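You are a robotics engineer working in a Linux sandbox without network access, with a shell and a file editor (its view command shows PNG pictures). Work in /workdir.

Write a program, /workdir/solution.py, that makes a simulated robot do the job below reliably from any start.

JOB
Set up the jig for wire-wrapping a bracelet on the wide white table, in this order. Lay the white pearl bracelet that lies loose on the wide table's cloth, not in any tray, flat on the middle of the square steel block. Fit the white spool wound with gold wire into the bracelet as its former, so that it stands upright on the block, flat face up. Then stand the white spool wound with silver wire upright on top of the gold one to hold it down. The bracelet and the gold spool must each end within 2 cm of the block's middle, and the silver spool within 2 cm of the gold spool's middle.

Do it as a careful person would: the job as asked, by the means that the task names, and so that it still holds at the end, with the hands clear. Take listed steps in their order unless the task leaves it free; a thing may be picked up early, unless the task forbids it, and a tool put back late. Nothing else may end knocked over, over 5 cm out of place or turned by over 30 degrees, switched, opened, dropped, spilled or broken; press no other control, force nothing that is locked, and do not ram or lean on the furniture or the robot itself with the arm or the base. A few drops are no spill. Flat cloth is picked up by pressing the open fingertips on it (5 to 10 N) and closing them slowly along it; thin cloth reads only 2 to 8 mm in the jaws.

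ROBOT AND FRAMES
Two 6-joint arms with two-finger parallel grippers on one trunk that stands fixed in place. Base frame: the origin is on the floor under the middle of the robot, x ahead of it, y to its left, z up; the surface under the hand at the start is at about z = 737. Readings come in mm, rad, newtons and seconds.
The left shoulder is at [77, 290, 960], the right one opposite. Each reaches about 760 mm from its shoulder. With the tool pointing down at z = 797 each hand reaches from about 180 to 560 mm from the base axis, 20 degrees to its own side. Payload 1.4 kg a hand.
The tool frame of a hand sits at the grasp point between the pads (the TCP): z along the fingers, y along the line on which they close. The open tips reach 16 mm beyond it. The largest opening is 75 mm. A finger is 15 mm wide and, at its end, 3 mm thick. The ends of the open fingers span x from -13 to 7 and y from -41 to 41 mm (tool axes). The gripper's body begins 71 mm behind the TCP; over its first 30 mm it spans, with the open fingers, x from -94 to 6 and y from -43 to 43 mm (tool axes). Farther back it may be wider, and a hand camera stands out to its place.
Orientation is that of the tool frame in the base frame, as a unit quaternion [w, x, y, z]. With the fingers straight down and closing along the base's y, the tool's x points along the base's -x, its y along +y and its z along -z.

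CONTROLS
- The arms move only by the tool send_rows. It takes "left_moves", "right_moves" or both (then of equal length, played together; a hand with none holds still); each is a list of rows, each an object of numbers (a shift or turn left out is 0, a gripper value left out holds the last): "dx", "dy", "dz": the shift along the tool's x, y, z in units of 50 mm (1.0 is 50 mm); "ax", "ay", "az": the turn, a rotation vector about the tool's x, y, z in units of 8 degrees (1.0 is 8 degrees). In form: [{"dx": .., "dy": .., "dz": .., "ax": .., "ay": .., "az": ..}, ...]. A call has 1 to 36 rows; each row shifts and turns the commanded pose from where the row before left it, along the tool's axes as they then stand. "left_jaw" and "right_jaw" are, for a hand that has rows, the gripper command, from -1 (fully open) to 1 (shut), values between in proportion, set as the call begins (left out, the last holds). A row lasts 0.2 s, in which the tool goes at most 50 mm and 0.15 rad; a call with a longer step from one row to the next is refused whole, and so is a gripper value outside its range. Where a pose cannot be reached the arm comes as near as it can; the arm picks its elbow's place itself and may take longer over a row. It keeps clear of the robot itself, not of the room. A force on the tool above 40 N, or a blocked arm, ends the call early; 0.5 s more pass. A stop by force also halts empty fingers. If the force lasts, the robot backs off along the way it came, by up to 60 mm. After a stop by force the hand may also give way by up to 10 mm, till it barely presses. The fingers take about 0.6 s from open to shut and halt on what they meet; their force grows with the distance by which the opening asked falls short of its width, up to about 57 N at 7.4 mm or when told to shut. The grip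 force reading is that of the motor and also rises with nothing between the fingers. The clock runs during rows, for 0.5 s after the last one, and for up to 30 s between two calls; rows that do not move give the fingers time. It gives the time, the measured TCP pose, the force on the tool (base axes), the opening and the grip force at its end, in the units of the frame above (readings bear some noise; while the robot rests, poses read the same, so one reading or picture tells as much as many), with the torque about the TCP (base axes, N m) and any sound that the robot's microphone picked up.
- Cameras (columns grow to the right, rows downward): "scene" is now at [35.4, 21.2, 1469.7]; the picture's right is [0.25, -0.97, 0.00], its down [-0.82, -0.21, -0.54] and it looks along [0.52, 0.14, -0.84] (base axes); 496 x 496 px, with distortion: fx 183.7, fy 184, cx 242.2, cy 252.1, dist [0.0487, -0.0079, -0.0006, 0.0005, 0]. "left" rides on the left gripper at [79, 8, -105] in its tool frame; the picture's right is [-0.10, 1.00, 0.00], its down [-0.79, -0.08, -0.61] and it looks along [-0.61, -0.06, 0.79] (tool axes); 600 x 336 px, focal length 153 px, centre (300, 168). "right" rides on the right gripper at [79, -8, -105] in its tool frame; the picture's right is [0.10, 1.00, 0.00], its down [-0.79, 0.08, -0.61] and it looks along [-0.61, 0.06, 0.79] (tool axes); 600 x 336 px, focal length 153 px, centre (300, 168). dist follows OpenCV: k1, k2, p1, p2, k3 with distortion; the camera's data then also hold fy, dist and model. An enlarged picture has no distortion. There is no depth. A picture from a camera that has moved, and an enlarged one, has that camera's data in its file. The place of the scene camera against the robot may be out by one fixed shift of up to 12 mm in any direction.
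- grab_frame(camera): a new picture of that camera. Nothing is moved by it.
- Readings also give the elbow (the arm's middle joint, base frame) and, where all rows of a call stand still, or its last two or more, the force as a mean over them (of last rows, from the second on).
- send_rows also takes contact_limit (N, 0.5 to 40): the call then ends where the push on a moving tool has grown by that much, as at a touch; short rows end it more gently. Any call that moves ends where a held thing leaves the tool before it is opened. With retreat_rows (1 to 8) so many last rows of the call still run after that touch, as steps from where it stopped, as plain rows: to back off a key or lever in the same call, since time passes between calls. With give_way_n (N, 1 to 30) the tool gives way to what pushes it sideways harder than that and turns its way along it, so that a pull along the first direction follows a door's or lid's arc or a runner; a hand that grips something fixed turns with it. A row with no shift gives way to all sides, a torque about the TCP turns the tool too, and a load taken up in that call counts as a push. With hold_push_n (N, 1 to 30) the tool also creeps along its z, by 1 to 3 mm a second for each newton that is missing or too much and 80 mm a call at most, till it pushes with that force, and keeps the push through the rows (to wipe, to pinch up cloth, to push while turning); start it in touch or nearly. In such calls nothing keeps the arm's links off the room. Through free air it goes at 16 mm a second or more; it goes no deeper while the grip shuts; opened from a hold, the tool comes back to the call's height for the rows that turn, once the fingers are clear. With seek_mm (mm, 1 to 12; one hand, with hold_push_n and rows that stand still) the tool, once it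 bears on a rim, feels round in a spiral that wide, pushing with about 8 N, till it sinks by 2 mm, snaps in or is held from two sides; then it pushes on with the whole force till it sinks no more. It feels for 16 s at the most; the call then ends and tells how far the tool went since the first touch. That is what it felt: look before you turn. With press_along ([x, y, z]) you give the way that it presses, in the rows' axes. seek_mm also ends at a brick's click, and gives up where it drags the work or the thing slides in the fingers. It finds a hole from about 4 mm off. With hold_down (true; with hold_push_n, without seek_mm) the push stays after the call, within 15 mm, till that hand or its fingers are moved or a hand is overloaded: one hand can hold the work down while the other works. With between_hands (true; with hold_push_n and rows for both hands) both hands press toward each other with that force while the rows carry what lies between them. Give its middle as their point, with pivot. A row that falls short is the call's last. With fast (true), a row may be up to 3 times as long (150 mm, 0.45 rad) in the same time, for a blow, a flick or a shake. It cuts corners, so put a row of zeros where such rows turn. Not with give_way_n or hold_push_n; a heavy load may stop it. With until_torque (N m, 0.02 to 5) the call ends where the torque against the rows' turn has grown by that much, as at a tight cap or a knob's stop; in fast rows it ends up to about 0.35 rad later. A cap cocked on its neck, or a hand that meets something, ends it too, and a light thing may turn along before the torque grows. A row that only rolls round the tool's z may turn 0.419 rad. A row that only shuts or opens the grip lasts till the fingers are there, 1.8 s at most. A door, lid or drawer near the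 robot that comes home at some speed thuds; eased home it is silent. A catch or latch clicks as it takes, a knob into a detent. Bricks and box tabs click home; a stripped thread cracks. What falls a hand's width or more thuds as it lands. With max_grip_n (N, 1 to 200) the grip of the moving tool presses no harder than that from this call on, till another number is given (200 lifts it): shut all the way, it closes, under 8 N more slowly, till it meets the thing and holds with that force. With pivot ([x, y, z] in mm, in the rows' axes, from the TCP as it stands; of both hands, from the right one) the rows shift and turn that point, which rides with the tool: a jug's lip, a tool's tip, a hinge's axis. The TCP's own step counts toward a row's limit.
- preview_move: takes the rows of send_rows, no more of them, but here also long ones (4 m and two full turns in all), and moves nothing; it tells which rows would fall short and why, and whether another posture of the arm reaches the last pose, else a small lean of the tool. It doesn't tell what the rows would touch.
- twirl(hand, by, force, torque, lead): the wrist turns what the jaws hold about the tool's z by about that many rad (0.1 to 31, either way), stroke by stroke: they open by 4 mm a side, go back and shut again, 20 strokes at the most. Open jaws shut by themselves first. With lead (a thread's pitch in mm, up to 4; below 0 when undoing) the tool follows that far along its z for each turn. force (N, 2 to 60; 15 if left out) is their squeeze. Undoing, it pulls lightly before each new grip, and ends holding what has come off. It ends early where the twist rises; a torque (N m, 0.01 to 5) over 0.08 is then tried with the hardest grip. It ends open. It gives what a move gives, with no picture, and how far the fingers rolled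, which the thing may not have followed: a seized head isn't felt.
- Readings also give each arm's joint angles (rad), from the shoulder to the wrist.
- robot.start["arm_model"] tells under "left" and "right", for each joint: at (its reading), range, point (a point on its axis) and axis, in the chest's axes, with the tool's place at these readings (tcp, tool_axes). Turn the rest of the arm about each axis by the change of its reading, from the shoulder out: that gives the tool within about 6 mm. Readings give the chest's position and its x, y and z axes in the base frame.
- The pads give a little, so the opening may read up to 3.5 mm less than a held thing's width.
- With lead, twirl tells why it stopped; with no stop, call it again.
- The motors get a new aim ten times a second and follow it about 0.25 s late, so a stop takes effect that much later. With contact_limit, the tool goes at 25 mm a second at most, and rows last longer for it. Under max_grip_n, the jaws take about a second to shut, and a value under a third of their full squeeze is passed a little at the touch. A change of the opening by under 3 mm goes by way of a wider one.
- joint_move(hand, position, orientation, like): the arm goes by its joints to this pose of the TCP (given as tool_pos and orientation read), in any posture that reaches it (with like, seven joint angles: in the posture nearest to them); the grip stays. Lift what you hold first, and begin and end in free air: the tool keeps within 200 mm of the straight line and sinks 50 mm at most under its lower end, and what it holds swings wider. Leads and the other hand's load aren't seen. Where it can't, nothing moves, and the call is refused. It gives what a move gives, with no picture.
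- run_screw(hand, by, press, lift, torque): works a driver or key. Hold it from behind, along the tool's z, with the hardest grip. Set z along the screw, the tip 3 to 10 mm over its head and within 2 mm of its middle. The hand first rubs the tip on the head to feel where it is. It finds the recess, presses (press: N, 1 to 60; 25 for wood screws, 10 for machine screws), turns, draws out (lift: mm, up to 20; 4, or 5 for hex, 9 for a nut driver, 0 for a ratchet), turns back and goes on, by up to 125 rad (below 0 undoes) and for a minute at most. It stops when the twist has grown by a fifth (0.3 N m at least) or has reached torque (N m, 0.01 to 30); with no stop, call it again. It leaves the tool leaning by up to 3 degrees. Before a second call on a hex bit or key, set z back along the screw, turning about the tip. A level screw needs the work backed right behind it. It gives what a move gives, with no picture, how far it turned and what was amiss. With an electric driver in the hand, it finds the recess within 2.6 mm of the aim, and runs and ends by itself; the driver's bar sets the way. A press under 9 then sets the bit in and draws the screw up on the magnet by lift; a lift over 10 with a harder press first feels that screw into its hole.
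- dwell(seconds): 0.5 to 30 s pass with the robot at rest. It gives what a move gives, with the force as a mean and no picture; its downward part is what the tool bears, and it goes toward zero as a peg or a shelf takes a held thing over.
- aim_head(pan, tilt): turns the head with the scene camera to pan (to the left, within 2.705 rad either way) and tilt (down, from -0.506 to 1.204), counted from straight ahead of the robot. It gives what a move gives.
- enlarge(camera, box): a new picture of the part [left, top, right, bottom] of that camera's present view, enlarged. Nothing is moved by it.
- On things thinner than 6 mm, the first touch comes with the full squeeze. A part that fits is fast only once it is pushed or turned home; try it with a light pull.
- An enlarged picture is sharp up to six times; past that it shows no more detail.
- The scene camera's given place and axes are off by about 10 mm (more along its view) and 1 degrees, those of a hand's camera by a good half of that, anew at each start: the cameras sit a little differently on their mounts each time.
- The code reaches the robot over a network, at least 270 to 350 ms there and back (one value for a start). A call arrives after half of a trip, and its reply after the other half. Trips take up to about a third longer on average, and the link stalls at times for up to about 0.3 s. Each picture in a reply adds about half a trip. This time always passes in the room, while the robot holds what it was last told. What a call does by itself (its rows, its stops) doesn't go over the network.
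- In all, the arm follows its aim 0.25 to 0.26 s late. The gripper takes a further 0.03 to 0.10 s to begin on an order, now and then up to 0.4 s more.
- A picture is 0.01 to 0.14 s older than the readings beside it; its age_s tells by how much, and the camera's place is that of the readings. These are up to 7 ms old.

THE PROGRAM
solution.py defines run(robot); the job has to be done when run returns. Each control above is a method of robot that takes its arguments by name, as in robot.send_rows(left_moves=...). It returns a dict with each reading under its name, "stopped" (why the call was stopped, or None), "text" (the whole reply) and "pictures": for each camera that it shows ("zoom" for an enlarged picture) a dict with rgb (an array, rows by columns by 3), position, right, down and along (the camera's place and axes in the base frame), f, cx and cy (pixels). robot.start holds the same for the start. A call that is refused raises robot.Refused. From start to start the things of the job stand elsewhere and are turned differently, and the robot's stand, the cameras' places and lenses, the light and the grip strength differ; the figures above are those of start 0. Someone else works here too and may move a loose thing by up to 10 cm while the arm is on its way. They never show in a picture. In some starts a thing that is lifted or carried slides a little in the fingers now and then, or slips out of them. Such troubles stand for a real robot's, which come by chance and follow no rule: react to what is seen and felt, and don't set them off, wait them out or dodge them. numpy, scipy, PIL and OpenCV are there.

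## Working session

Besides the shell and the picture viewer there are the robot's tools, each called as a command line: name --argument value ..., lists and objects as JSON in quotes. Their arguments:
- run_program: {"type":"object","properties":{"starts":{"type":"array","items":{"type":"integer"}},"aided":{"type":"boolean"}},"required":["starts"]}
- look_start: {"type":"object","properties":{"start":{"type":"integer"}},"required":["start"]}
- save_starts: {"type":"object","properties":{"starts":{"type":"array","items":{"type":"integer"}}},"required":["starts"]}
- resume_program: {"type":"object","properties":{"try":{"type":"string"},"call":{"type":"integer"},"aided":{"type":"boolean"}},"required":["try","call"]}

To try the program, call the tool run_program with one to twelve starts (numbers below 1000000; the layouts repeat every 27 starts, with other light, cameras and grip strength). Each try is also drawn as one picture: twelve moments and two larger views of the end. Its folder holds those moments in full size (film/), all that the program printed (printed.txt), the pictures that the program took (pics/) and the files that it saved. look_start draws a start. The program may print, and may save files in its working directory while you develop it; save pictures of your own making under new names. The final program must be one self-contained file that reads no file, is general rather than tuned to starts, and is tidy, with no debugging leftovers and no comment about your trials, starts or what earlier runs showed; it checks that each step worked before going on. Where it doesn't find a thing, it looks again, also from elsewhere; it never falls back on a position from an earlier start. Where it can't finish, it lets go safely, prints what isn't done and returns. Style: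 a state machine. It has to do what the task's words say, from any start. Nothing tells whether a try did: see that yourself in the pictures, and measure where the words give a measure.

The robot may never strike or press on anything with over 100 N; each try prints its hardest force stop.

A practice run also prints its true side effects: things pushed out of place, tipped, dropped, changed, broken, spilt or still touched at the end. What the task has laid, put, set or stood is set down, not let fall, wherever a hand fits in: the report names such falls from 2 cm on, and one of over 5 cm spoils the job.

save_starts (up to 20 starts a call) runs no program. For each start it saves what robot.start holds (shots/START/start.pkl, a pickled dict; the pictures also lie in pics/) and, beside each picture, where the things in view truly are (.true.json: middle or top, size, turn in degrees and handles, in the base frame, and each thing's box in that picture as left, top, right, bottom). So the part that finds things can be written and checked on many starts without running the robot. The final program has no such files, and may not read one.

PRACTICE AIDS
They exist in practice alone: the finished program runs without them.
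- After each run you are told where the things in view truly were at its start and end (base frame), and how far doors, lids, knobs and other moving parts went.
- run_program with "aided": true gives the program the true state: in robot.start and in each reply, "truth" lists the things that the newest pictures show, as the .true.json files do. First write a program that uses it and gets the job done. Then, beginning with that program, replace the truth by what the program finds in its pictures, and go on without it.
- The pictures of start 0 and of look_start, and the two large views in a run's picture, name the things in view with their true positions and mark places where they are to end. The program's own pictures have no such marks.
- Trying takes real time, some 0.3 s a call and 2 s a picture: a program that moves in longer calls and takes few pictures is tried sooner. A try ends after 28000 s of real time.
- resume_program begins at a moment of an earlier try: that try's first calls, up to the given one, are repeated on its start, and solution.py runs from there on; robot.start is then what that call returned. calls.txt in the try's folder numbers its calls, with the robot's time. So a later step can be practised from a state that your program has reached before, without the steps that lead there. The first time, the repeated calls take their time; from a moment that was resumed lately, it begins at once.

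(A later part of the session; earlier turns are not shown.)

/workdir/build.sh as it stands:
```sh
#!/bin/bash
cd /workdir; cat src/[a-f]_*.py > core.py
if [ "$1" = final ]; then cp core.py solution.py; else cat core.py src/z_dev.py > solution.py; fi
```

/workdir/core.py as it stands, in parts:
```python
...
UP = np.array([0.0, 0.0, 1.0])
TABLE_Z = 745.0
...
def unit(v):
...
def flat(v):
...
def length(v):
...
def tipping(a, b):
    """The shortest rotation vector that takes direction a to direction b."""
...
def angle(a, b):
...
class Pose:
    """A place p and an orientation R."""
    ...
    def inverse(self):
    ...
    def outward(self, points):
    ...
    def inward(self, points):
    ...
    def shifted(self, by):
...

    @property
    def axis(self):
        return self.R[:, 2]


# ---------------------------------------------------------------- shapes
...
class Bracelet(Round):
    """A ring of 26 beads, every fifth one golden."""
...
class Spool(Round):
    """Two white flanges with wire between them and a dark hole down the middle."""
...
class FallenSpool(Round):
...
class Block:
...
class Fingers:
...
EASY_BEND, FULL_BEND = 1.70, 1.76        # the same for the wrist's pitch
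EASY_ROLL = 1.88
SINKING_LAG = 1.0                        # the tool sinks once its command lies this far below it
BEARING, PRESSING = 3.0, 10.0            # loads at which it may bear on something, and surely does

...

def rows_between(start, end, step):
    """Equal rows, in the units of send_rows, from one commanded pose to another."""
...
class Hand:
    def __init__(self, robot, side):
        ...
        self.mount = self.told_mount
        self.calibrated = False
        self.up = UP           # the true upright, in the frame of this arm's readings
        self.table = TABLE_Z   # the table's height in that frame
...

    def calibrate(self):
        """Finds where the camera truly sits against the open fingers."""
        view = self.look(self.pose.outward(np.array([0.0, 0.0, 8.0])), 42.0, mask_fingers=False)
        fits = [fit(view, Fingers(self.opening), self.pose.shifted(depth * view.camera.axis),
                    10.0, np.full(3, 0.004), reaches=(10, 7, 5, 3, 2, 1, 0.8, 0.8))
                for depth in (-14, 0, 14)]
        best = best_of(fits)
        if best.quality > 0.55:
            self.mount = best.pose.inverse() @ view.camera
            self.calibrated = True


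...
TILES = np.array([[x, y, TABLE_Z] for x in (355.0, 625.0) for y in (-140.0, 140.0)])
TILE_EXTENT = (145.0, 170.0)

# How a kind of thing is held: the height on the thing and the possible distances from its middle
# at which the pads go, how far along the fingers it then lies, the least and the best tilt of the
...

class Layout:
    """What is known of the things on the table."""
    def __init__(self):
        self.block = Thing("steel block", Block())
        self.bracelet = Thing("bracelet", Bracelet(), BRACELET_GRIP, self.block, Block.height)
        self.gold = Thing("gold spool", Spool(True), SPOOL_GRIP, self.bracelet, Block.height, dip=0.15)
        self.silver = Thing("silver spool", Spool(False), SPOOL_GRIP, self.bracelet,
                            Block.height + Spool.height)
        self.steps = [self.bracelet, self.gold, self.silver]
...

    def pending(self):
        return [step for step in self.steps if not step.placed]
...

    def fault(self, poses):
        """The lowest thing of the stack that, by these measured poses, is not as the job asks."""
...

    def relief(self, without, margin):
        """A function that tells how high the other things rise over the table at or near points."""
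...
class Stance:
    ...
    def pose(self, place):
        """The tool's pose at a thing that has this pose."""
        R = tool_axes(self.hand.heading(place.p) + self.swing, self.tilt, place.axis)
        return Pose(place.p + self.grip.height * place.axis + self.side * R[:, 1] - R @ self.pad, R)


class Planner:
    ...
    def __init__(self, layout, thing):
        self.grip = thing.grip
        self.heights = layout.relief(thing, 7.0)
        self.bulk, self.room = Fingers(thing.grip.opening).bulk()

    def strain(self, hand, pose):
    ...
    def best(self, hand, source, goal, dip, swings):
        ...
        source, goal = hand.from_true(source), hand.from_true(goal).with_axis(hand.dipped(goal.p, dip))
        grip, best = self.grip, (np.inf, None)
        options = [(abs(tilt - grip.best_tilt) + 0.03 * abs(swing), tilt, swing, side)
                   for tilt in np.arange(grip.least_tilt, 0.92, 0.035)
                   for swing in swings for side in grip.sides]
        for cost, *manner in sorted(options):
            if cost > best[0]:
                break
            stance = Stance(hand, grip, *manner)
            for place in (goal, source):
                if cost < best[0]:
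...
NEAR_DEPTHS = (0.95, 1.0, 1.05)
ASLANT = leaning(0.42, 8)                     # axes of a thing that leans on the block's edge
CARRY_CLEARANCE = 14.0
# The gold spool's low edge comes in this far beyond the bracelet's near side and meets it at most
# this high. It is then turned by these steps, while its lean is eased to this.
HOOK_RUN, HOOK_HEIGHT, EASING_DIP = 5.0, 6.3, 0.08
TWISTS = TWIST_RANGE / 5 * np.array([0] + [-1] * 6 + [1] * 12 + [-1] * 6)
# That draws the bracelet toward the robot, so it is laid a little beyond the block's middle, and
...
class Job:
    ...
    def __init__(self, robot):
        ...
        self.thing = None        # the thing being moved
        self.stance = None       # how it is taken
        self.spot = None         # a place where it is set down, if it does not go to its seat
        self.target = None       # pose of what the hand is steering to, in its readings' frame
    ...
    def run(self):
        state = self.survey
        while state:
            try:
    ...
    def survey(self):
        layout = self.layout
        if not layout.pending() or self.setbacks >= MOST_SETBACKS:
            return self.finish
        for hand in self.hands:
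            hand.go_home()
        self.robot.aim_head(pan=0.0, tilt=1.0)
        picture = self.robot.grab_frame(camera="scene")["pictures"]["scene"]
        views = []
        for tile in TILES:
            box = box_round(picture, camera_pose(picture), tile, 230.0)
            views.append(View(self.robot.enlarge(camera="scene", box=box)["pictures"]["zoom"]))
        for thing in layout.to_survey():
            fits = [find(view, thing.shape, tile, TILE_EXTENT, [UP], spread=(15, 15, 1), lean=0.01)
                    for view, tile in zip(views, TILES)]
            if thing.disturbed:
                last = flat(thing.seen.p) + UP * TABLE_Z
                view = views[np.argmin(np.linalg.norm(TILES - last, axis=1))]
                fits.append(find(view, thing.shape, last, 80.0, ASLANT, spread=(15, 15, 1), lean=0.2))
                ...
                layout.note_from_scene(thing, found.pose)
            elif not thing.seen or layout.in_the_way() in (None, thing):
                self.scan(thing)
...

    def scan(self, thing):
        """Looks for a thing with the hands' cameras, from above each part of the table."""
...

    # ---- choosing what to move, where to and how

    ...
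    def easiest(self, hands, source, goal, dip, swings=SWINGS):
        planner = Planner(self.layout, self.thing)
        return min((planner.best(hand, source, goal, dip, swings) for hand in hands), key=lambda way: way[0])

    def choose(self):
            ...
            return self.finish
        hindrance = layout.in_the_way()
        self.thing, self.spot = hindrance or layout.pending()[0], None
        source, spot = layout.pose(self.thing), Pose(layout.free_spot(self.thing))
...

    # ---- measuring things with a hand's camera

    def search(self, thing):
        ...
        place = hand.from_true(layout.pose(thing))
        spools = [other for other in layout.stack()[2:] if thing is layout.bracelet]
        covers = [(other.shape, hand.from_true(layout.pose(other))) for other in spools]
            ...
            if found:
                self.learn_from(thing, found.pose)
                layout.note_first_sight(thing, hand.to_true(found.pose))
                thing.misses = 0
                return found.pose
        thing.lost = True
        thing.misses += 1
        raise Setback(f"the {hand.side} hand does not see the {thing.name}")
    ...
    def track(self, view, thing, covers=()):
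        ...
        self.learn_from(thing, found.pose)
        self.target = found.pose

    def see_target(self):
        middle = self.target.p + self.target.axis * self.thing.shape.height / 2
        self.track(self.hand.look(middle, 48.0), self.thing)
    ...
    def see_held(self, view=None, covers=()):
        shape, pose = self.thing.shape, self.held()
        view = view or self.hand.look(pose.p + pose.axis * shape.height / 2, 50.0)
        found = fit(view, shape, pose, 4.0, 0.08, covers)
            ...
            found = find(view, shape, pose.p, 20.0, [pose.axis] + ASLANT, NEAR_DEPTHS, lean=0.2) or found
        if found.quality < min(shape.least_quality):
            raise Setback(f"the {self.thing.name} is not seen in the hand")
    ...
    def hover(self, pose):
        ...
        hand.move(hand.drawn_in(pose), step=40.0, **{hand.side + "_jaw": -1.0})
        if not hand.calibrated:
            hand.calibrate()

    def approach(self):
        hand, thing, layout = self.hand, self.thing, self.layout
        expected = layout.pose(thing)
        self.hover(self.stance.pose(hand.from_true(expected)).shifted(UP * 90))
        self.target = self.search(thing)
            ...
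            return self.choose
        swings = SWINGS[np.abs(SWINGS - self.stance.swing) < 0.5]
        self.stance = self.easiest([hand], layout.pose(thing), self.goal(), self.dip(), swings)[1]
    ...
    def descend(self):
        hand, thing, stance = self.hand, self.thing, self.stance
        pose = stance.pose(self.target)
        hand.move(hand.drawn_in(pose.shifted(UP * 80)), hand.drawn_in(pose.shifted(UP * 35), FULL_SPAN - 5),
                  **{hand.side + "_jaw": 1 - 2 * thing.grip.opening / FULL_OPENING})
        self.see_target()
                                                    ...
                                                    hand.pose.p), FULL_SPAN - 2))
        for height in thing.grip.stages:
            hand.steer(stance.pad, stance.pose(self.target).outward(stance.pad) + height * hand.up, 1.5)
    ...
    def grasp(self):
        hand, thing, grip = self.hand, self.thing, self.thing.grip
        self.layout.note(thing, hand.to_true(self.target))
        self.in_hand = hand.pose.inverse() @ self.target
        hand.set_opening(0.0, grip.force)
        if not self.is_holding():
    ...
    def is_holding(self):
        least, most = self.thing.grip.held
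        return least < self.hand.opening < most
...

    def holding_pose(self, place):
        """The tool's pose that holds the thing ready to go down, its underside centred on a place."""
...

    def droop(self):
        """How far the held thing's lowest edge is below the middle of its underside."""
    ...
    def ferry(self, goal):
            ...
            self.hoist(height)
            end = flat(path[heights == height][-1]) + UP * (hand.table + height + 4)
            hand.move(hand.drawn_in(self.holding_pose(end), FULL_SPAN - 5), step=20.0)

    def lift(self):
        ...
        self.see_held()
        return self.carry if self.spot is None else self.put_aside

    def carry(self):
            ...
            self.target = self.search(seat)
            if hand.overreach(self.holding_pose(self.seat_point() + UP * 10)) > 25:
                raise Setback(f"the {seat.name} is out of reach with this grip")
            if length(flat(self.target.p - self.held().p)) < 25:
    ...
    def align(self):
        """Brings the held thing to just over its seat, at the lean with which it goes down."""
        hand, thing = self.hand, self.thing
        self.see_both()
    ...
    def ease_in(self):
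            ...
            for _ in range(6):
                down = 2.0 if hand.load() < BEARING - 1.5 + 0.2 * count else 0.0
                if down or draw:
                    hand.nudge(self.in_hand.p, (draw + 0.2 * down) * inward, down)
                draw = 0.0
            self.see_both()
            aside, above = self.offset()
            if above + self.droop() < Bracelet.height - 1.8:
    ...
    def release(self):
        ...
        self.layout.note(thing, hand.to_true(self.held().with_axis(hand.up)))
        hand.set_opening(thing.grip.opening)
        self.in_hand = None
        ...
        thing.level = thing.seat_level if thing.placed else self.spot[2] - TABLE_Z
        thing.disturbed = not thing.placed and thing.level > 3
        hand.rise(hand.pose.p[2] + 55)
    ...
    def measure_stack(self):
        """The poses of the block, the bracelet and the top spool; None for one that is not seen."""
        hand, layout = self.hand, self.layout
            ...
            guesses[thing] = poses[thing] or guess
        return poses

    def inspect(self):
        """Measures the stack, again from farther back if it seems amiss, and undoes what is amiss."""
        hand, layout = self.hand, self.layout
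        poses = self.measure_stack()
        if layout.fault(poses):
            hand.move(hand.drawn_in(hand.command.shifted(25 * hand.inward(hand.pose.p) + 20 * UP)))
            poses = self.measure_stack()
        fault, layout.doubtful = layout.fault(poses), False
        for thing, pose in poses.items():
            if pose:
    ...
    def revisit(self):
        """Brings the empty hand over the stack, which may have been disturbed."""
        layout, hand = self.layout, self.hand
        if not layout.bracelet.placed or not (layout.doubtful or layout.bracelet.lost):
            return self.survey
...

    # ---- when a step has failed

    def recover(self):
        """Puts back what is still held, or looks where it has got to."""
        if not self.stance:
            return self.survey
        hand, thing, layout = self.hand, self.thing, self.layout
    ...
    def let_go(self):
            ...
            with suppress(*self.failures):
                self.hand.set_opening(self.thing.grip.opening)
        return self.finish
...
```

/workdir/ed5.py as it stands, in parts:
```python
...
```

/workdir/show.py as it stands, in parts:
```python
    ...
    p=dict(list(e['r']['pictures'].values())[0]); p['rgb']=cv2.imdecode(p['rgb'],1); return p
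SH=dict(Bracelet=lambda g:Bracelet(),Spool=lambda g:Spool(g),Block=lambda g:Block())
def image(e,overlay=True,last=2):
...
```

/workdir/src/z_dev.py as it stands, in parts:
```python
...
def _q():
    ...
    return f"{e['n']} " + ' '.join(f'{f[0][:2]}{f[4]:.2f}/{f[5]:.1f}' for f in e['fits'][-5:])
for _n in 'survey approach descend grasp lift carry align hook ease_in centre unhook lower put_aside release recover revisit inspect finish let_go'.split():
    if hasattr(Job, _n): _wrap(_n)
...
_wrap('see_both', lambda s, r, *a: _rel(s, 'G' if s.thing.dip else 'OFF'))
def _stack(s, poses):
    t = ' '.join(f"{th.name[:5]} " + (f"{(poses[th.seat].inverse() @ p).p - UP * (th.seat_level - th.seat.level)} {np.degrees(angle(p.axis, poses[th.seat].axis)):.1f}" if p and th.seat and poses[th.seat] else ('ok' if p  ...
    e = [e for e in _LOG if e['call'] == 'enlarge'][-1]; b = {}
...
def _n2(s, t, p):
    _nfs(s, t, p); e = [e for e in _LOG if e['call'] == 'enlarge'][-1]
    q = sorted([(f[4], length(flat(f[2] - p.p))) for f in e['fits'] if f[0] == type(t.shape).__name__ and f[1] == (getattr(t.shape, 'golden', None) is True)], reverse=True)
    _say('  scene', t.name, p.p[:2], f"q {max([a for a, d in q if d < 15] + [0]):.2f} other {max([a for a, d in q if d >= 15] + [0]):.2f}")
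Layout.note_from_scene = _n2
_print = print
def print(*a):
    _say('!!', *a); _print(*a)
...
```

View /workdir/v/m.png

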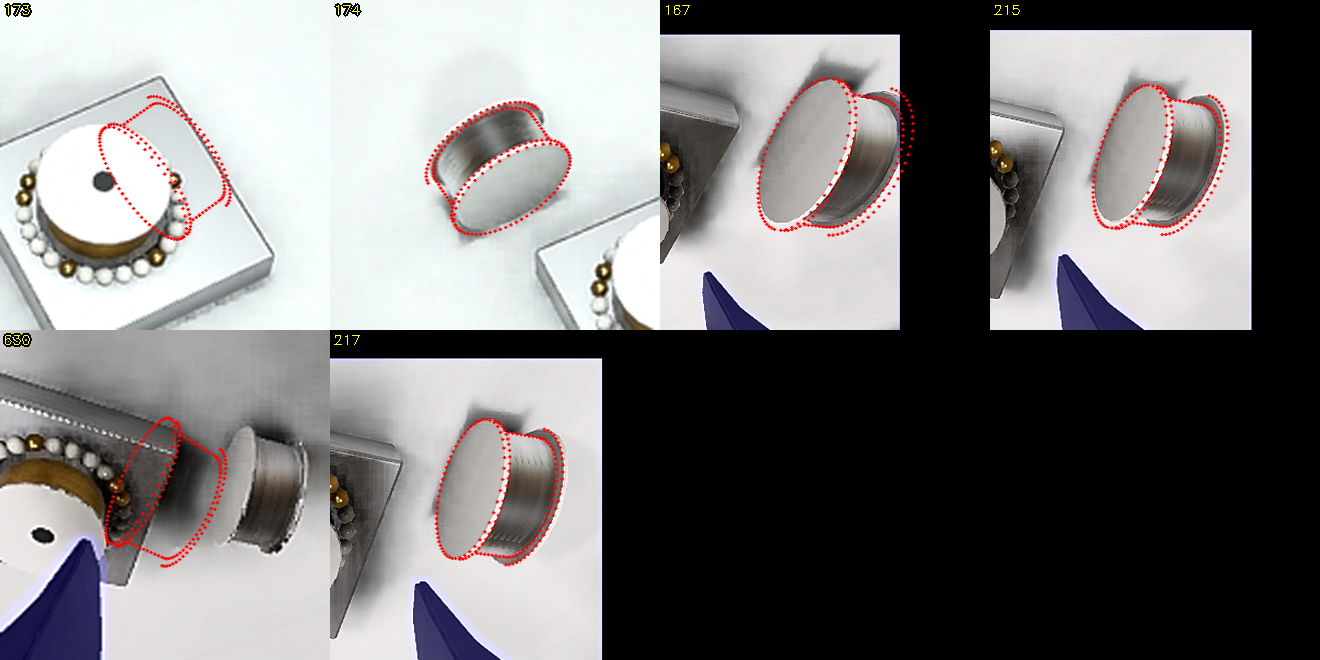

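```bash
cd /workdir; cat > ed4.py <<'E'
from ed5 import *
# ---- hand
sub(D,"        self.calibrated = False\n","        self.mount_quality = 0.0\n")
between(D,"    def calibrate(self):","        view = self.look(self.pose.outward",'''    def calibrate(self):
        """Finds where the camera truly sits against the open fingers, unless that is well known."""
        if self.mount_quality > 0.65:
            return
''')
sub(D,"for depth in (-14, 0, 14)]","for depth in (-14, -7, 0, 7, 14)]")
sub(D,"""        if best.quality > 0.55:
            self.mount = best.pose.inverse() @ view.camera
            self.calibrated = True
""","""        if best.quality > max(0.5, self.mount_quality):
            self.mount, self.mount_quality = best.pose.inverse() @ view.camera, best.quality
""")
sub(D,"""def rows_between(""",'''def tilt_of(pose):
    return np.arctan2(-pose.R[2, 0], -pose.R[2, 2])


def rows_between(''')
sub(D,"EASY_ROLL = 1.88\n","EASY_ROLL = 1.88\nLEAST_TILT, MOST_TILT = -0.7, 0.87       # beyond these the gripper or its camera meets the table\n")
# ---- plan
between(E,"# How a kind of thing is held","class Layout:",'''# A way to hold a kind of thing: the point on it and the possible distances from there at which the
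# pads go, how far along the fingers it then lies, the hand's heading against the thing's (None:
# any), the least and the best tilt of the fingers, the opening to come down with and the heights of
# that descent's stages, and the openings that mean it is held.
Grip = namedtuple("Grip", "point sides depth facing least_tilt best_tilt opening stages held")
SPOOL_GRIP = Grip(25 * UP, (0.0,), 6.5, None, 0.07, 0.21, FULL_OPENING, (18.0, 1.5), (44.0, 60.0))
RIM_GRIP = SPOOL_GRIP._replace(point=FallenSpool.frame.outward(23 * UP), least_tilt=LEAST_TILT)
GRIPS = {Bracelet: [Grip(4 * UP, (-33.0, 33.0), 12.6, None, -0.35, -0.07, 26.0, (20.0, 11.0, -0.5), (3.0, 12.0))],
         Spool: [SPOOL_GRIP],
         FallenSpool: [RIM_GRIP._replace(facing=0.0, best_tilt=-0.5),
                       RIM_GRIP._replace(facing=np.pi, best_tilt=0.7)]}
SQUEEZE = 20


class Thing:
    def __init__(self, name, shape, seat=None, seat_level=0.0, dip=0.0):
        self.name = name
        self.shapes = [shape, FallenSpool(shape)] if isinstance(shape, Spool) else [shape]
        self.shape = shape            # which of them it shows at present
        self.seat = seat              # the thing that it is to be centred on
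        self.seat_level = seat_level  # height of its underside over the table once it is there
        self.dip = dip                # how far it leans toward the robot as it is put there
        self.level = 0.0              # that height at present
        self.seen = None              # its pose, as the scene camera would give it
        self.by_scene = False         # that pose came from the scene camera itself
        self.placed = False
        self.disturbed = False        # it may lie aslant, or on something
        self.lost = True              # it was not where it was last looked for
        self.misses = 0               # how often in a row a hand has looked for it in vain

    @property
    def fallen(self):
        return isinstance(self.shape, FallenSpool)

    def show(self, shape):
        self.shape = shape
        self.disturbed |= self.fallen


''')
sub(E,'Bracelet(), BRACELET_GRIP, self.block','Bracelet(), self.block')
sub(E,'Spool(True), SPOOL_GRIP, self.bracelet','Spool(True), self.bracelet')
sub(E,'''Spool(False), SPOOL_GRIP, self.bracelet,
                            Block.height + Spool.height)''','''Spool(False), self.bracelet, Block.height + Spool.height)''')
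sub(E,"""    def pending(self):""",'''    def upon(self, thing):
        """The things of the stack that lie over this one."""
        stack = self.stack()
        return stack[stack.index(thing) + 1:] if thing in stack else []

    def pending(self):''')
between(E,"    def fault(self, poses):","    def relief(",'''    def is_seated(self, thing, pose, seat, eye):
        """Whether a thing, as measured from the eye, lies on its seat as the job asks."""
        error = seat.inward(pose.p) - UP * (thing.seat_level - thing.seat.level)
        if angle(pose.axis, seat.axis) > 0.085:
            return False
        if thing is self.gold:   # a snug fit, but distances along the line of sight are less sure
            ray = unit(pose.p - eye) @ seat.R
            return length(error - ray * np.clip(error @ ray, -2.0, 9.0)) < 2.5
        most = 14.0 if thing is self.silver else 17.5 if self.gold.placed else 12.0
        return length(flat(error)) < most and abs(error[2]) < 6.0

    def fault(self, poses, eye):
        """The lowest thing of the stack that, by these measured poses, is not as the job asks."""
        for thing in filter(poses.__contains__, self.stack()):
            if not poses[thing] or thing.seat and not self.is_seated(thing, poses[thing], poses[thing.seat], eye):
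                return thing
        return None

''')
sub(E,"""        R = tool_axes(self.hand.heading(place.p) + self.swing, self.tilt, place.axis)
        return Pose(place.p + self.grip.height * place.axis + self.side * R[:, 1] - R @ self.pad, R)
""","""        if self.grip.facing is None:
            heading = self.hand.heading(place.p) + self.swing
        else:
            heading = np.arctan2(place.R[1, 0], place.R[0, 0]) + self.grip.facing
        R = tool_axes(heading, self.tilt, place.axis)
        return Pose(place.outward(self.grip.point) + self.side * R[:, 1] - R @ self.pad, R)
""")
sub(E,"""        self.grip = thing.grip
        self.heights = layout.relief(thing, 7.0)
        self.bulk, self.room = Fingers(thing.grip.opening).bulk()
""","""        self.grips = GRIPS[type(thing.shape)]
        self.heights = layout.relief(thing, 7.0)
        self.bulk, self.room = Fingers(self.grips[0].opening).bulk()
""")
sub(E,"""        grip, best = self.grip, (np.inf, None)
        options = [(abs(tilt - grip.best_tilt) + 0.03 * abs(swing), tilt, swing, side)
                   for tilt in np.arange(grip.least_tilt, 0.92, 0.035)
                   for swing in swings for side in grip.sides]
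        for cost, *manner in sorted(options):
            if cost > best[0]:
                break
            stance = Stance(hand, grip, *manner)
""","""        options = [(abs(tilt - grip.best_tilt) + 0.03 * abs(swing), Stance(hand, grip, tilt, swing, side))
                   for grip in self.grips for tilt in np.arange(grip.least_tilt, MOST_TILT, 0.035)
                   for swing in swings for side in grip.sides]
        best = np.inf, None
        for cost, stance in sorted(options, key=lambda option: option[0]):
            if cost > best[0]:
                break
""")
# ---- job
sub(F,"""ASLANT = leaning(0.42, 8)                     # axes of a thing that leans on the block's edge
""","""ASLANT = leaning(0.42, 8) + leaning(0.85, 12)   # axes of a thing that leans on the block's edge
""")
sub(F,"""        self.stance = None       # how it is taken
""","""        self.hand = None         # the hand at work
        self.stance = None       # how it takes the thing
""")
sub(F,"""        state = self.survey
        while state:""","""        state = self.prepare
        while state:""")
sub(F,"""    @property
    def hand(self):
        return self.stance.hand

""","""    def prepare(self):
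        for hand in self.hands:
            hand.calibrate()
        return self.survey

""")
between(F,"        for thing in layout.to_survey():","            elif not thing.seen or",'''        for thing in layout.to_survey():
            found = self.find_in_scene(thing, views)
            if found and thing.misses < 2:
                thing.show(found.shape)
                layout.note_from_scene(thing, found.pose)
''')
between(F,"    def scan(self, thing):","    # ---- choosing what",'''    def find_in_scene(self, thing, views):
        def seek(view, shape, around, extent, axes=(UP,), lean=0.01):
            return find(view, shape, around, extent, axes, spread=(15, 15, 1), lean=lean)
        proper, *others = thing.shapes
        fits = [seek(view, proper, tile, TILE_EXTENT) for view, tile in zip(views, TILES)]
        if thing.disturbed:
            last = flat(thing.seen.p) + UP * TABLE_Z
            view = views[np.argmin(np.linalg.norm(TILES - last, axis=1))]
            fits.append(seek(view, proper, last, 80.0, ASLANT, 0.2))
        if thing.disturbed or not any(fits):
            fits += [seek(view, shape, tile + quarter, TILE_EXTENT / 2)
                     for shape in others for view, tile in zip(views, TILES) for quarter in QUARTERS]
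        return best_of(fits)

    def scan(self, thing):
        """Looks for a thing with the hands' cameras, from above each part of the table."""
        thing.misses = 0
        proper, *others = thing.shapes
        for tile in TILES:
            hand = min(self.hands, key=lambda hand: length(hand.shoulder - tile))
            hand.move(hand.drawn_in(Pose(tile + [-50, 0, 180], tool_axes(0.0, 0.25))), step=40.0)
            view = hand.look(tile, 200.0)
            hand.go_home()
            found = best_of([find(view, proper, tile, TILE_EXTENT, [hand.up], HAND_DEPTHS)]
                            + [find(view, shape, tile + quarter, TILE_EXTENT / 2, [hand.up], NEAR_DEPTHS)
                               for shape in others for quarter in QUARTERS])
            if found:
                thing.show(found.shape)
                self.layout.note(thing, hand.to_true(found.pose))
                return
        raise Setback(f"the {thing.name} is not to be found")

''')
sub(E,"TILE_EXTENT = (145.0, 170.0)\n","TILE_EXTENT = np.array([145.0, 170.0])\nQUARTERS = np.array([[x, y, 0.0] for x in (-72.5, 72.5) for y in (-85.0, 85.0)])\n")
sub(F,"""        planner = Planner(self.layout, self.thing)
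        return min(""","""        planner = Planner(self.layout, self.thing)
        goal = source if self.thing.fallen else goal
        return min(""")
between(F,"        hindrance = layout.in_the_way()\n","    # ---- measuring things",'''        self.thing, self.spot = layout.in_the_way() or layout.pending()[0], None
        aside = self.thing.fallen or self.thing is not layout.pending()[0]
        source, spot = layout.pose(self.thing), Pose(layout.free_spot(self.thing))
        cost, self.stance = self.easiest(self.hands, source, self.goal(), self.dip())
        if aside or cost > 0.5:
            first, stance = self.easiest(self.hands, source, spot, 0.0)
            if aside or max(first, self.easiest(self.hands, spot, self.goal(), self.dip())[0]) < cost - 0.1:
                self.spot, self.stance = spot.p, stance
        self.hand = self.stance.hand
        return self.approach

''')
between(F,"        spools = [other for other in layout.stack()[2:] if thing","        thing.lost = True\n",'''        covers = [(other.shape, hand.from_true(layout.pose(other))) for other in layout.upon(thing)]
        proper, *others = thing.shapes
        for extent in (45.0, 140.0):
            view = hand.look(place.p + UP * thing.shape.face / 2, extent + thing.shape.radius / 2)
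            if self.in_hand:
                view.blank_thing(self.thing.shape, self.held())
            if thing.disturbed:
                fits = fits_near(view, proper, place.p, extent, [hand.up, place.axis] + ASLANT,
                                 (0.76, 0.82) + HAND_DEPTHS + (1.18,), lean=0.2)
                for shape in others:
                    fits += fits_near(view, shape, flat(place.p) + UP * hand.table, extent, [hand.up], HAND_DEPTHS)
            else:
                fits = fits_near(view, proper, place.p, extent, [hand.up], HAND_DEPTHS, covers=covers)
            found = clearest(view, fits)
            if found:
                thing.show(found.shape)
                thing.misses = 0
                self.learn_from(thing, found.pose)
                layout.note_first_sight(thing, hand.to_true(found.pose))
                return found.pose
''')
sub(F,"""        self.learn_from(thing, found.pose)
        self.target = found.pose
""","""        self.target = found.pose
        if thing.disturbed or abs(found.pose.p[2] - thing.level - self.hand.table) < 6:
            self.learn_from(thing, found.pose)
""")
between(F,"        shape, pose = self.thing.shape, self.held()\n","        if found.quality < min(shape",'''        shape = self.thing.shape
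        view = view or self.hand.look(self.held().outward(UP * shape.height / 2), 50.0)
        pose = self.held()
        found = best_of(fit(view, shape, pose.shifted(slid * self.hand.pose.axis), 4.0, 0.08, covers)
                        for slid in (0, -4, 4, 8))
        if not is_clear(view, found):
            found = best_of([found, find(view, shape, pose.p, 20.0, [pose.axis] + ASLANT, NEAR_DEPTHS, lean=0.2)])
''')
sub(F,"""        if not hand.calibrated:
            hand.calibrate()
""","""        hand.calibrate()
""")
between(F,"        expected = layout.pose(thing)\n","        swings = SWINGS[",'''        expected, shape = hand.from_true(layout.pose(thing)), thing.shape
        self.hover(self.stance.pose(expected).shifted(UP * 90))
        self.target = self.search(thing)
        turned = thing.fallen and angle(self.target.R[:, 0], expected.R[:, 0]) > 0.5
        if length(flat(self.target.p - expected.p)) > 45 or thing.shape is not shape or turned:
            return self.choose
''')
sub(F,"""        hand, thing, stance = self.hand, self.thing, self.stance
""","""        hand, stance = self.hand, self.stance
""")
sub(F,"1 - 2 * thing.grip.opening / FULL_OPENING","1 - 2 * stance.grip.opening / FULL_OPENING")
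sub(F,"for height in thing.grip.stages:","for height in stance.grip.stages:")
sub(F,"hand, thing, grip = self.hand, self.thing, self.thing.grip","hand, thing = self.hand, self.thing")
sub(F,"hand.set_opening(0.0, grip.force)","hand.set_opening(0.0, SQUEEZE)")
sub(F,"least, most = self.thing.grip.held","least, most = self.stance.grip.held")
between(F,"    def holding_pose(self, place):","    def droop(",'''    def holding_pose(self, place, dip, swing=None):
        """The tool's pose that holds the thing ready to go down, its underside centred on a place."""
        hand, held = self.hand, self.held()
        pose = hand.pose.turned(tipping(held.axis, hand.up), held.p)
        excess = tilt_of(pose) - np.clip(tilt_of(pose), LEAST_TILT, MOST_TILT)
        pose = pose.turned(excess * pose.R[:, 1], held.p)
        heading = hand.heading(place) + (self.stance.swing if swing is None else swing)
        pose = pose.turned(hand.up * (heading - np.arctan2(-pose.R[0, 1], pose.R[1, 1])), held.p)
        return pose.turned(tipping(hand.up, hand.dipped(place, dip)), held.p).shifted(place - held.p)

''')
sub(F,"""            end = flat(path[heights == height][-1]) + UP * (hand.table + height + 4)
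            hand.move(hand.drawn_in(self.holding_pose(end), FULL_SPAN - 5), step=20.0)
""","""            end = flat(path[heights == height][-1]) + UP * (hand.table + height + max(4.0, self.droop()))
            hand.move(hand.drawn_in(self.holding_pose(end, self.dip()), FULL_SPAN - 5), step=20.0)
""")
sub(F,"""        return self.carry if self.spot is None else self.put_aside
""",'''        return self.stand_up if self.thing.fallen else self.carry if self.spot is None else self.put_aside

    def stand_up(self):
        """Turns a fallen spool as near to upright as the hand can; it settles once it is let go."""
        hand, thing = self.hand, self.thing
        self.in_hand, thing.shape = self.in_hand @ FallenSpool.frame, thing.shapes[0]
        planner, spot = Planner(self.layout, thing), hand.from_true(Pose(self.spot)).p
        self.stance.swing = min(SWINGS, key=lambda swing: planner.strain(hand, self.holding_pose(spot, 0.0, swing)))
        hand.move(hand.drawn_in(self.holding_pose(self.held().p, 0.0), FULL_SPAN - 5), step=20.0)
        return self.put_aside
''')
sub(F,"""            if hand.overreach(self.holding_pose(self.seat_point() + UP * 10)) > 25:
""","""            if hand.overreach(self.holding_pose(self.seat_point() + UP * 10, 0.0)) > FULL_SPAN - EASY_SPAN - 2:
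""")
sub(F,"""                down = 2.0 if hand.load() < BEARING - 1.5 + 0.2 * count else 0.0
                if down or draw:
                    hand.nudge(self.in_hand.p, (draw + 0.2 * down) * inward, down)
                draw = 0.0
""","""                down = 2.0 if hand.load() < BEARING - 1.5 + 0.2 * count else 0.0
                pull = draw + 0.2 * down if (hand.command.p - hand.pose.p) @ inward < MOST_PULL else 0.0
                if down or pull:
                    hand.nudge(self.in_hand.p, pull * inward, down)
                draw = 0.0
""")
sub(F,"""# this high. It is then turned by these steps, while its lean is eased to this.
HOOK_RUN, HOOK_HEIGHT, EASING_DIP = 5.0, 6.3, 0.08
""","""# this high. It is then turned by these steps, while its lean is eased to this, and the arm's aim
# draws it inward by no more than this.
HOOK_RUN, HOOK_HEIGHT, EASING_DIP, MOST_PULL = 5.0, 6.3, 0.08, 8.0
""")
sub(F,"hand.set_opening(thing.grip.opening)","hand.set_opening(self.stance.grip.opening)",2)
sub(F,"self.hand.set_opening(self.thing.grip.opening)","self.hand.set_opening(self.stance.grip.opening)")
sub(F,"thing.disturbed = not thing.placed and thing.level > 3","thing.disturbed = thing.fallen or not thing.placed and thing.level > 3")
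sub(F,"""        return poses

""","""        return poses, layout.fault(poses, view.camera.p)

""")
sub(F,'''"""The poses of the block, the bracelet and the top spool; None for one that is not seen."""''','''"""The poses of the block, the bracelet and the top spool (None if not seen), and what is amiss."""''')
sub(F,"""        poses = self.measure_stack()
        if layout.fault(poses):
            hand.move(hand.drawn_in(hand.command.shifted(25 * hand.inward(hand.pose.p) + 20 * UP)))
            poses = self.measure_stack()
        fault, layout.doubtful = layout.fault(poses), False
""","""        poses, fault = self.measure_stack()
        if fault:
            hand.move(hand.drawn_in(hand.command.shifted(25 * hand.inward(hand.pose.p) + 20 * UP)))
            poses, fault = self.measure_stack()
        layout.doubtful = False
""")
between(F,"        layout, hand = self.layout, self.hand\n        if not layout.bracelet.placed or","    # ---- when a step",'''        layout = self.layout
        if not layout.bracelet.placed or not (layout.doubtful or layout.bracelet.lost):
            return self.survey
        top = layout.pose(layout.stack()[-1])
        self.hand = hand = min(self.hands, key=lambda hand: length(hand.shoulder - top.p))
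        self.hover(Pose(hand.from_true(top).p + UP * 80, tool_axes(hand.heading(top.p), 0.45)))
        with suppress(Setback):
            self.search(layout.block)
        return self.inspect

''')
sub(F,"""        if not self.stance:
""","""        if not self.hand:
""")
Z='src/z_dev.py'
sub(Z,"'survey approach","'prepare stand_up survey approach")
sub(Z,"def _stack(s, poses):\n","def _stack(s, r):\n    poses = r[0]\n")
sub(Z,"f[0] == type(t.shape).__name__ and","f[0] == type(t.shape).__name__ and")
sub(Z,"_say('  scene', t.name, p.p[:2],","_say('  scene', t.name, p.p[:2], f'FALLEN {np.degrees(np.arctan2(p.R[1,0],p.R[0,0])):.0f}' if t.fallen else '',")
sub(Z,"_print = print\n","""_cal = Hand.calibrate
def _c(s):
    q = s.mount_quality; _cal(s)
    if q <= 0.65: _say('  calib', s.side, round(s.mount_quality, 2), s.mount.p - s.told_mount.p, _q())
Hand.calibrate = _c
_print = print
""")
sub('show.py',"Block=lambda g:Block())","Block=lambda g:Block(),FallenSpool=lambda g:FallenSpool(Spool(g)))")
E
python ed4.py && ./build.sh && python -c "import solution" && python -m pyflakes core.py; grep -n "\.grip" src/f_job.py; cat probe2.py | head -40; cat res.py
```

```text
249:                  **{hand.side + "_jaw": 1 - 2 * stance.grip.opening / FULL_OPENING})
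253:        for height in stance.grip.stages:
270:        least, most = self.stance.grip.held
456:        hand.set_opening(self.stance.grip.opening)
532:        hand.set_opening(self.stance.grip.opening)
546:                self.hand.set_opening(self.stance.grip.opening)
_rng = np.random.default_rng(1)
_N = [0]
_insp, _lift, _desc = Job.inspect, Job.lift, Job.descend
def inspect(s):
    r = _insp(s)
    if s.layout.gold.placed:
        _N[0] += 1
        if _N[0] > 5: return s.finish
        s.layout.gold.placed = False; s.layout.gold.disturbed = True
        s.setbacks = 0; s.rounds = 0
        return s.choose
    return r
def descend(s):
    if _N[0]: s.stance.swing = _rng.uniform(-0.26, 0.26)
    return _desc(s)
def lift(s):
    r = _lift(s)
    if _N[0]: s.stance.swing = 0.0
    return r
Job.inspect, Job.descend, Job.lift = inspect, descend, lift
# usage: res.py probe.py RUN:n[,n...] ...   embeds the Job's state after these calls and the probe
import sys,glob,pickle,base64,zlib,os,types,subprocess,cv2,copy
class Live(BaseException): pass
def states(run,ns):
    d=glob.glob('runs/'+run)[0]; todo=[n for n in ns if not os.path.exists(f'{d}/state{n}.pkl')]
    if todo:
        L=pickle.load(open(d+'/log.pkl','rb')); m=types.ModuleType('sol'); sys.modules['sol']=m
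        exec(open(d+'/solution.py').read(),m.__dict__); m._print=lambda *a:None
        sp=d+'/start.pkl'
        if os.path.exists(sp): S=pickle.load(open(sp,'rb'))
        else: S=pickle.load(open('shots/%s/start.pkl'%d.split('start')[-1],'rb'))
        class R:
            Refused=type('Refused',(Exception,),{}); start=S; n=0
            def __getattr__(s,name):
                def call(**k):
                    if s.n in todo:
                        j=copy.copy(job); hs=[h.robot for h in j.hands]; j.robot=j.failures=None
                        pp=[h.plain_picture for h in j.hands]
                        for h in j.hands: h.robot=None; h.plain_picture=dict(h.plain_picture,rgb=h.plain_picture['rgb']*0)
                        pickle.dump((L[s.n-1]['r']['t'] if 't' in L[s.n-1]['r'] else None,pickle.dumps(j)),open(f'{d}/state{s.n}.pkl','wb'))
                        for h,r,p in zip(j.hands,hs,pp): h.robot=r; h.plain_picture=p
                        if s.n==max(todo): raise Live
                    e=L[s.n]; s.n+=1; assert e['call']==name,(e['n'],e['call'],name)
                    r=dict(e['r']); r['pictures']={c:dict(p,rgb=cv2.imdecode(p['rgb'],1)) for c,p in r.get('pictures',{}).items()}
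                    return r
                return call
        job=m.Job(m._Rec(R()))
        try: job.run()
        except Live: pass
    return [pickle.load(open(f'{d}/state{n}.pkl','rb')) for n in ns]
allst=[]
for a in sys.argv[2:]:
    run,ns=a.split(':'); allst+=states(run,[int(n) for n in ns.split(',')])
subprocess.run('./build.sh')
with open('solution.py','a') as f:
    f.write('\n_STATES=%r\n'%base64.b64encode(zlib.compress(pickle.dumps(allst))))
    f.write('''
import base64,zlib,io
class _U(_pickle.Unpickler):
    def find_class(s,m,n): return globals()[n] if m=='sol' else super().find_class(m,n)
def run(robot):
    st=_pickle.loads(zlib.decompress(base64.b64decode(_STATES)))
    t,b=min(st,key=lambda s:abs(s[0]-robot.start['t'])); job=_U(io.BytesIO(b)).load()
    job.robot=_Rec(robot); job.failures=(Setback,robot.Refused)
    for h in job.hands:
        h.robot=job.robot; p=h.pose.p; h.read(robot.start); _say('resumed',t,robot.start['t'],h.side,h.pose.p-p)
    try: probe(job)
    except Exception: print(_tb.format_exc())
    _dump()
''')
    f.write(open(sys.argv[1]).read())
print([s[0] for s in allst])
python3.13: No module named pyflakes
```

```bash
cd /workdir; cat > ed4.py <<'E'
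from ed5 import *
sub(D,"""def tilt_of(pose):
""","""def heading_of(pose):
    return np.arctan2(-pose.R[0, 1], pose.R[1, 1])


def tilt_of(pose):
""")
sub(F,"(heading - np.arctan2(-pose.R[0, 1], pose.R[1, 1]))","(heading - heading_of(pose))")
sub(E,"np.arctan2(place.R[1, 0], place.R[0, 0]) + self.grip.facing","heading_of(place) + self.grip.facing")
sub(F,"""        self.stance.swing = min(SWINGS, key=lambda swing: planner.strain(hand, self.holding_pose(spot, 0.0, swing)))
""","""        present = heading_of(hand.pose) - hand.heading(hand.pose.p)

        def cost(swing):
            return planner.strain(hand, self.holding_pose(spot, 0.0, swing)) + abs(swing) + 2 * abs(swing - present)
        self.stance.swing = min(SWINGS, key=cost)
""")
sub(F,"        if thing.disturbed or not any(fits):\n","        if thing.disturbed or not any(found and found.quality > 0.4 for found in fits):\n")
between(F,"        turned = thing.fallen and","    def descend(",'''        if length(flat(self.target.p - expected.p)) > 45 or thing.shape is not shape:
            return self.choose
        swings = SWINGS[np.abs(SWINGS - self.stance.swing) < 0.5]
        self.stance = self.easiest([hand], layout.pose(thing), self.goal(), self.dip(), swings)[1]
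        if angle(self.stance.pose(self.target).R[:, 1], hand.pose.R[:, 1]) > 1.0:
            return self.choose
        return self.descend

''')
E
python ed4.py; cat > probe3.py <<'E'

_P = dict(n=0, laying=False)
_PLAN = [('silver', 1.57, 0), ('gold', -1.57, 1), ('silver', -1.0, 0)]
_choose, _lift, _approach = Job.choose, Job.lift, Job.approach
_G = list(GRIPS[FallenSpool])
def choose(s):
    L = s.layout
    fallen = [t for t in L.steps if t.fallen]
    if fallen and s.rounds < 14:
        L.steps = fallen + [t for t in L.steps if not t.fallen]
        return _choose(s)
    if _P['n'] >= len(_PLAN) or s.rounds >= 14: return s.finish
    name, _P['swing'], k = _PLAN[_P['n']]; _P['n'] += 1; _P['laying'] = True
    s.thing = getattr(L, name); s.spot = L.free_spot(s.thing)
    p = L.pose(s.thing).p
    s.hand = min(s.hands, key=lambda h: length(h.shoulder - p))
    s.stance = Stance(s.hand, SPOOL_GRIP, 0.8, 0.0, 0.0)
    _say('LAY', name, p, s.spot)
    return s.approach
def approach(s):
    if not _P['laying']: return _approach(s)
    s.hover(s.stance.pose(s.hand.from_true(s.layout.pose(s.thing))).shifted(UP * 90))
    s.target = s.search(s.thing)
    return s.descend
def lift(s):
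    if not _P['laying']: return _lift(s)
    _lift(s); _P['laying'] = False
    h = s.held(); y = unit(np.cross(h.axis, np.cross(s.hand.pose.R[:, 1], h.axis)))
    s.in_hand = s.hand.pose.inverse() @ Pose(h.p, np.c_[np.cross(y, h.axis), y, h.axis]) @ FallenSpool.frame.inverse()
    s.thing.shape = s.thing.shapes[1]; s.stance.swing = _P['swing']
    s.hand.move(s.hand.command.shifted(UP * 30))
    s.hand.move(s.hand.drawn_in(s.holding_pose(flat(s.spot) + UP * (s.hand.table + 60), 0.0)))
    s.put_aside()
    s.hand.relax(); s.hand.set_opening(75.0); s.in_hand = None
    s.layout.note(s.thing, Pose(s.spot)); s.hand.rise(s.hand.table + 130)
    s.thing.shape = s.thing.shapes[0]; s.thing.lost = True; s.thing.disturbed = _P['n'] % 2 == 1
    return s.survey
Job.choose, Job.lift, Job.approach = choose, lift, approach
E
./build.sh; cat probe3.py >> solution.py; python -c "import solution"; python tab.py 2>/dev/null | grep -A8 -E "^(3|5) head" | grep -E "head|spool|block|pearl" | cut -c1-110
```

```text
3 head [0.0, 0.843] L [300.2, 144.3, 986.4] R [373.2, -125.0, 927.9] chest [0.1, 0.2, 960.0] [  50.5   -0.  14
     pearl bracelet [452.0, -118.0, 749.0] [74.0, 74.0, 8.0] -126.0 0
     steel bench block [586.0, 6.0, 755.0] [100.0, 100.0, 20.0] 176.0 0
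     wire spool [411.0, 6.0, 758.0] [56.0, 56.0, 26.0] -142.0 0
     wire spool [461.0, 125.0, 758.0] [56.0, 56.0, 26.0] 70.0 0
5 head [0.309, 0.974] L [288.0, 167.9, 1016.1] R [280.1, -434.9, 958.7] chest [-0.2, -0.1, 960.2] [  36.4   26
     pearl bracelet [391.0, 2.0, 749.0] [74.0, 74.0, 8.0] 66.0 0
     steel bench block [525.0, 60.0, 755.0] [100.0, 100.0, 20.0] -4.0 0
```

run_program --starts '[3]' --aided true

```text
start 3: the program ran to its end; ended at 267 s after 169 calls; force stops 0; side effects: none; picture: runs/023_start3/film.png
truly, at the start (base frame, mm): pearl bracelet middle [452.0, -118.0, 749.0], turned -126.0 degrees; steel bench block middle [586.0, 6.0, 755.0], turned 176.0 degrees; wire spool middle [461.0, 125.0, 758.0], turned 70.0 degrees; wire spool middle [411.0, 6.0, 758.0], turned -142.0 degrees; silicone mat middle [450.0, -360.0, 746.0], turned -1.0 degrees; gingham napkin middle [450.0, -360.0, 745.0], its own corners [[324.0, -507.0, 745.0], [569.0, -513.0, 745.0], [576.0, -213.0, 745.0], [331.0, -207.0, 745.0]], 100% lying open; silicone mat middle [460.0, 361.0, 746.0], turned 7.0 degrees; lemon napkin middle [460.0, 361.0, 745.0], its own corners [[334.0, 214.0, 745.0], [579.0, 208.0, 745.0], [586.0, 508.0, 745.0], [341.0, 514.0, 745.0]], 100% lying open; stirring stick middle [647.0, 163.0, 746.0], turned 25.0 degrees; stirring stick middle [662.0, 170.0, 746.0], turned 25.0 degrees
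truly, at the end (base frame, mm): pearl bracelet middle [452.0, -118.0, 749.0], turned -126.0 degrees; steel bench block middle [586.0, 6.0, 755.0], turned 176.0 degrees; wire spool middle [399.0, 107.0, 758.0], turned 2.0 degrees; wire spool middle [402.0, 2.0, 758.0], turned -149.0 degrees; silicone mat middle [450.0, -360.0, 746.0], turned -1.0 degrees; gingham napkin middle [450.0, -360.0, 745.0], its own corners [[324.0, -507.0, 745.0], [569.0, -513.0, 745.0], [576.0, -213.0, 745.0], [331.0, -207.0, 745.0]], 100% lying open; silicone mat middle [460.0, 361.0, 746.0], turned 7.0 degrees; lemon napkin middle [460.0, 361.0, 745.0], its own corners [[334.0, 214.0, 745.0], [579.0, 208.0, 745.0], [586.0, 508.0, 745.0], [341.0, 514.0, 745.0]], 100% lying open; resin bottle cap middle [457.0, -635.0, 806.0], turned -17.0 degrees; small resin bottle middle [457.0, -635.0, 770.0], turned -17.0 degrees; ultraviolet torch button middle [514.0, -687.0, 838.0], slid to -0.0 (shut 0.0, open 2.0); ultraviolet torch button middle [513.0, 692.0, 838.0], slid to -0.0 (shut 0.0, open 2.0); stirring stick middle [631.0, -451.0, 746.0], turned 13.0 degrees; ultraviolet torch middle [514.0, -687.0, 790.0], turned 48.0 degrees; resin bottle cap middle [572.0, 653.0, 806.0], turned 39.0 degrees; necklace cord middle [411.0, -706.0, 746.0]
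truly, parts that move: ultraviolet torch button slides from 0 (shut) to 2 (open) mm: -0 at the start, -0 to -0 on the way, -0 at the end
lift: the right arm stopped: stopped in row 6 (right hand): the held thing left the tool; the commanded pose is now the measured one
recover: the right arm stopped: stopped in row 1 (right hand): the held thing left the tool; the commanded pose is now the measured one
lift: the left arm stopped: stopped in row 1 (left hand): the held thing left the tool; the commanded pose is now the measured one
Not done: placing the gold spool, the silver spool, the bracelet.
```

```bash
cd /workdir; python tr.py 023_start3 0 200 '^(?!.* mv )' | grep -v "^== " | cut -c1-160
```

```text
calib left 0.78 [0.1 2.7 10.2] 1 Fi0.78/1.0 Fi0.78/1.0 Fi0.78/1.0 Fi0.78/1.0 Fi0.78/1.0
calib right 0.78 [-6.3 3.9 11.7] 2 Fi0.78/1.0 Fi0.78/1.0 Fi0.78/1.0 Fi0.78/1.0 Fi0.78/1.0
scene block [592.6 11.2] q 0.78 other 0.26
scene ring [459.3 -112.6] q 0.44 other 0.06
scene gold [465.8 130.2] q 0.29 other 0.20
scene silver [566.3 -25.9] FALLEN 87 q 0.43 other 0.30
choose silver right tilt 48 swing 0 0.0 spot [440. 0. 745.] [([592.6, 11.2]), ([459.3, -112.6]), ([465.8, 130.2]), ([566.3, -25.9])] [0. 0. 0.]
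search silver [419.8 -2.1 758.5] lean [-3.7 -1.5] 13 Sp0.18/0.9 Fa0.12/1.0 Fa0.10/1.0 Fa0.08/1.0 Fa0.12/1.0 mount [-6.3 3.9 11.7]
LAY silver [419.8 -2.1 758.5] [419.8 0. 745.]
search silver [409.9 13.1 743.] lean [0.9 0.4] 15 Sp0.15/0.6 Fa0.14/1.0 Fa0.11/1.0 Fa0.15/1.0 Fa0.11/1.0 mount [-6.3 3.9 11.7]
track silver [409.2 11.4 743.5] lean [0.7 1.2] 17 Sp0.60/1.0
track silver [410.8 9.4 743.7] lean [0.7 1.7] 24 Sp0.59/1.0
track silver [410.7 9.5 744.2] lean [0.7 2.] 34 Sp0.61/1.0
held [13.8 0.4 23.7] lean [0.8 2.] 36 Sp0.65/0.8 Sp0.66/0.8 Sp0.65/0.8 Sp0.28/0.9
!! lift: the right arm stopped: stopped in row 6 (right hand): the held thing left the tool; the commanded pose is now the measured one
!! recover: the right arm stopped: stopped in row 1 (right hand): the held thing left the tool; the commanded pose is now the measured one
search silver [406.9 8.5 743.3] lean [0.8 1.] 42 Sp0.14/1.0 Fa0.16/1.0 Fa0.09/1.0 Fa0.13/1.0 Fa0.14/1.0 mount [-6.3 3.9 11.7]
scene block [592.6 11.2] q 0.78 other 0.27
scene ring [459.3 -112.6] q 0.44 other 0.07
scene gold [465.8 130.2] q 0.29 other 0.20
LAY gold [465.8 130.2 745.] [406.9 120. 745.]
search gold [469.1 124.4 743.2] lean [2.1 -1.1] 52 Sp0.56/1.0 Sp0.56/1.0 Sp0.56/1.0 Sp0.56/1.0 mount [0.1 2.7 10.2]
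track gold [468.1 122.8 744.1] lean [2.2 -1.] 54 Sp0.57/1.0
track gold [467.9 121.4 744.9] lean [2.2 -1.] 61 Sp0.53/1.0
track gold [467.5 120.4 744.8] lean [2.3 -1.] 68 Sp0.55/1.0
held [16. -0.6 25.1] lean [0. 0.] 70 Sp0.56/0.8 Sp0.56/0.8 Sp0.56/0.8 Sp0.37/0.9
held [18.5 0.3 22.1] lean [1. 1.4] 73 Sp0.49/0.8 Sp0.49/0.8 Sp0.49/0.8 Sp0.30/0.9
scene block [592.6 11.2] q 0.78 other 0.26
scene ring [459.3 -112.6] q 0.44 other 0.06
scene gold [405. 129.3] FALLEN 67 q 0.42 other 0.29
choose gold left tilt 40 swing 0 0.0 spot [408.3 105. 745.] [([595.8, 5.5]), ([462.5, -118.4]), ([408.3, 123.6]), ([410.2, 2.7])] [3.3 -5.7 0.]
search gold [400.2 120.8 738.9] lean [2.3 -1.3] 98 Sp0.09/1.0 Fa0.45/1.0 Fa0.45/1.0 Fa0.45/1.0 Fa0.45/1.0 mount [0.1 2.7 10.2]
track gold [404.8 120.8 750.6] lean [1.2 -0.6] 100 Fa0.44/1.0
track gold [404.6 120.5 750.6] lean [1. -0.5] 105 Fa0.43/1.0
track gold [404.6 120.8 749.5] lean [1.3 -0.7] 111 Fa0.44/1.0
held [-4.7 0.6 35.1] lean [-0.7 -0.5] 113 Fa0.43/0.8 Fa0.44/0.8 Fa0.43/0.8 Fa0.50/0.8
held [-5.7 -0. 33.9] lean [-1.2 0.7] 116 Fa0.53/0.8 Fa0.53/0.8 Fa0.47/0.9 Fa0.47/0.9
scene block [592.6 11.2] q 0.78 other 0.26
scene ring [459.3 -112.6] q 0.44 other 0.07
scene gold [403.8 112.1] q 0.31 other 0.21
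LAY silver [410.2 2.7 745.] [407.1 0. 745.]
search silver [416.2 -4. 744.6] lean [2.7 -2.7] 139 Sp0.13/1.0 Fa0.16/1.0 Fa0.17/1.0 Fa0.11/0.9 Fa0.12/0.9 mount [0.1 2.7 10.2]
track silver [413.1 -5.7 745.7] lean [2.4 -1.6] 141 Sp0.57/1.0
track silver [412.3 -6.7 746.2] lean [2.3 -1.3] 148 Sp0.57/1.0
track silver [411.4 -7.2 746.4] lean [2.3 -1.2] 153 Sp0.55/1.0
held [17. -0.6 24.9] lean [-0.2 -0.2] 155 Sp0.62/0.8 Sp0.62/0.8 Sp0.61/0.8 Sp0.27/0.9
!! lift: the left arm stopped: stopped in row 1 (left hand): the held thing left the tool; the commanded pose is now the measured one
search silver [410.8 -2.3 746.] lean [2.5 -2.3] 161 Sp0.20/1.0 Fa0.10/1.0 Fa0.11/1.0 Fa0.15/1.0 Fa0.16/1.0 mount [0.1 2.7 10.2]
scene block [592.6 11.2] q 0.78 other 0.26
scene ring [459.3 -112.6] q 0.44 other 0.07
scene gold [403.8 112.1] q 0.32 other 0.20
!! Not done: placing the gold, the silver, the ring.
```

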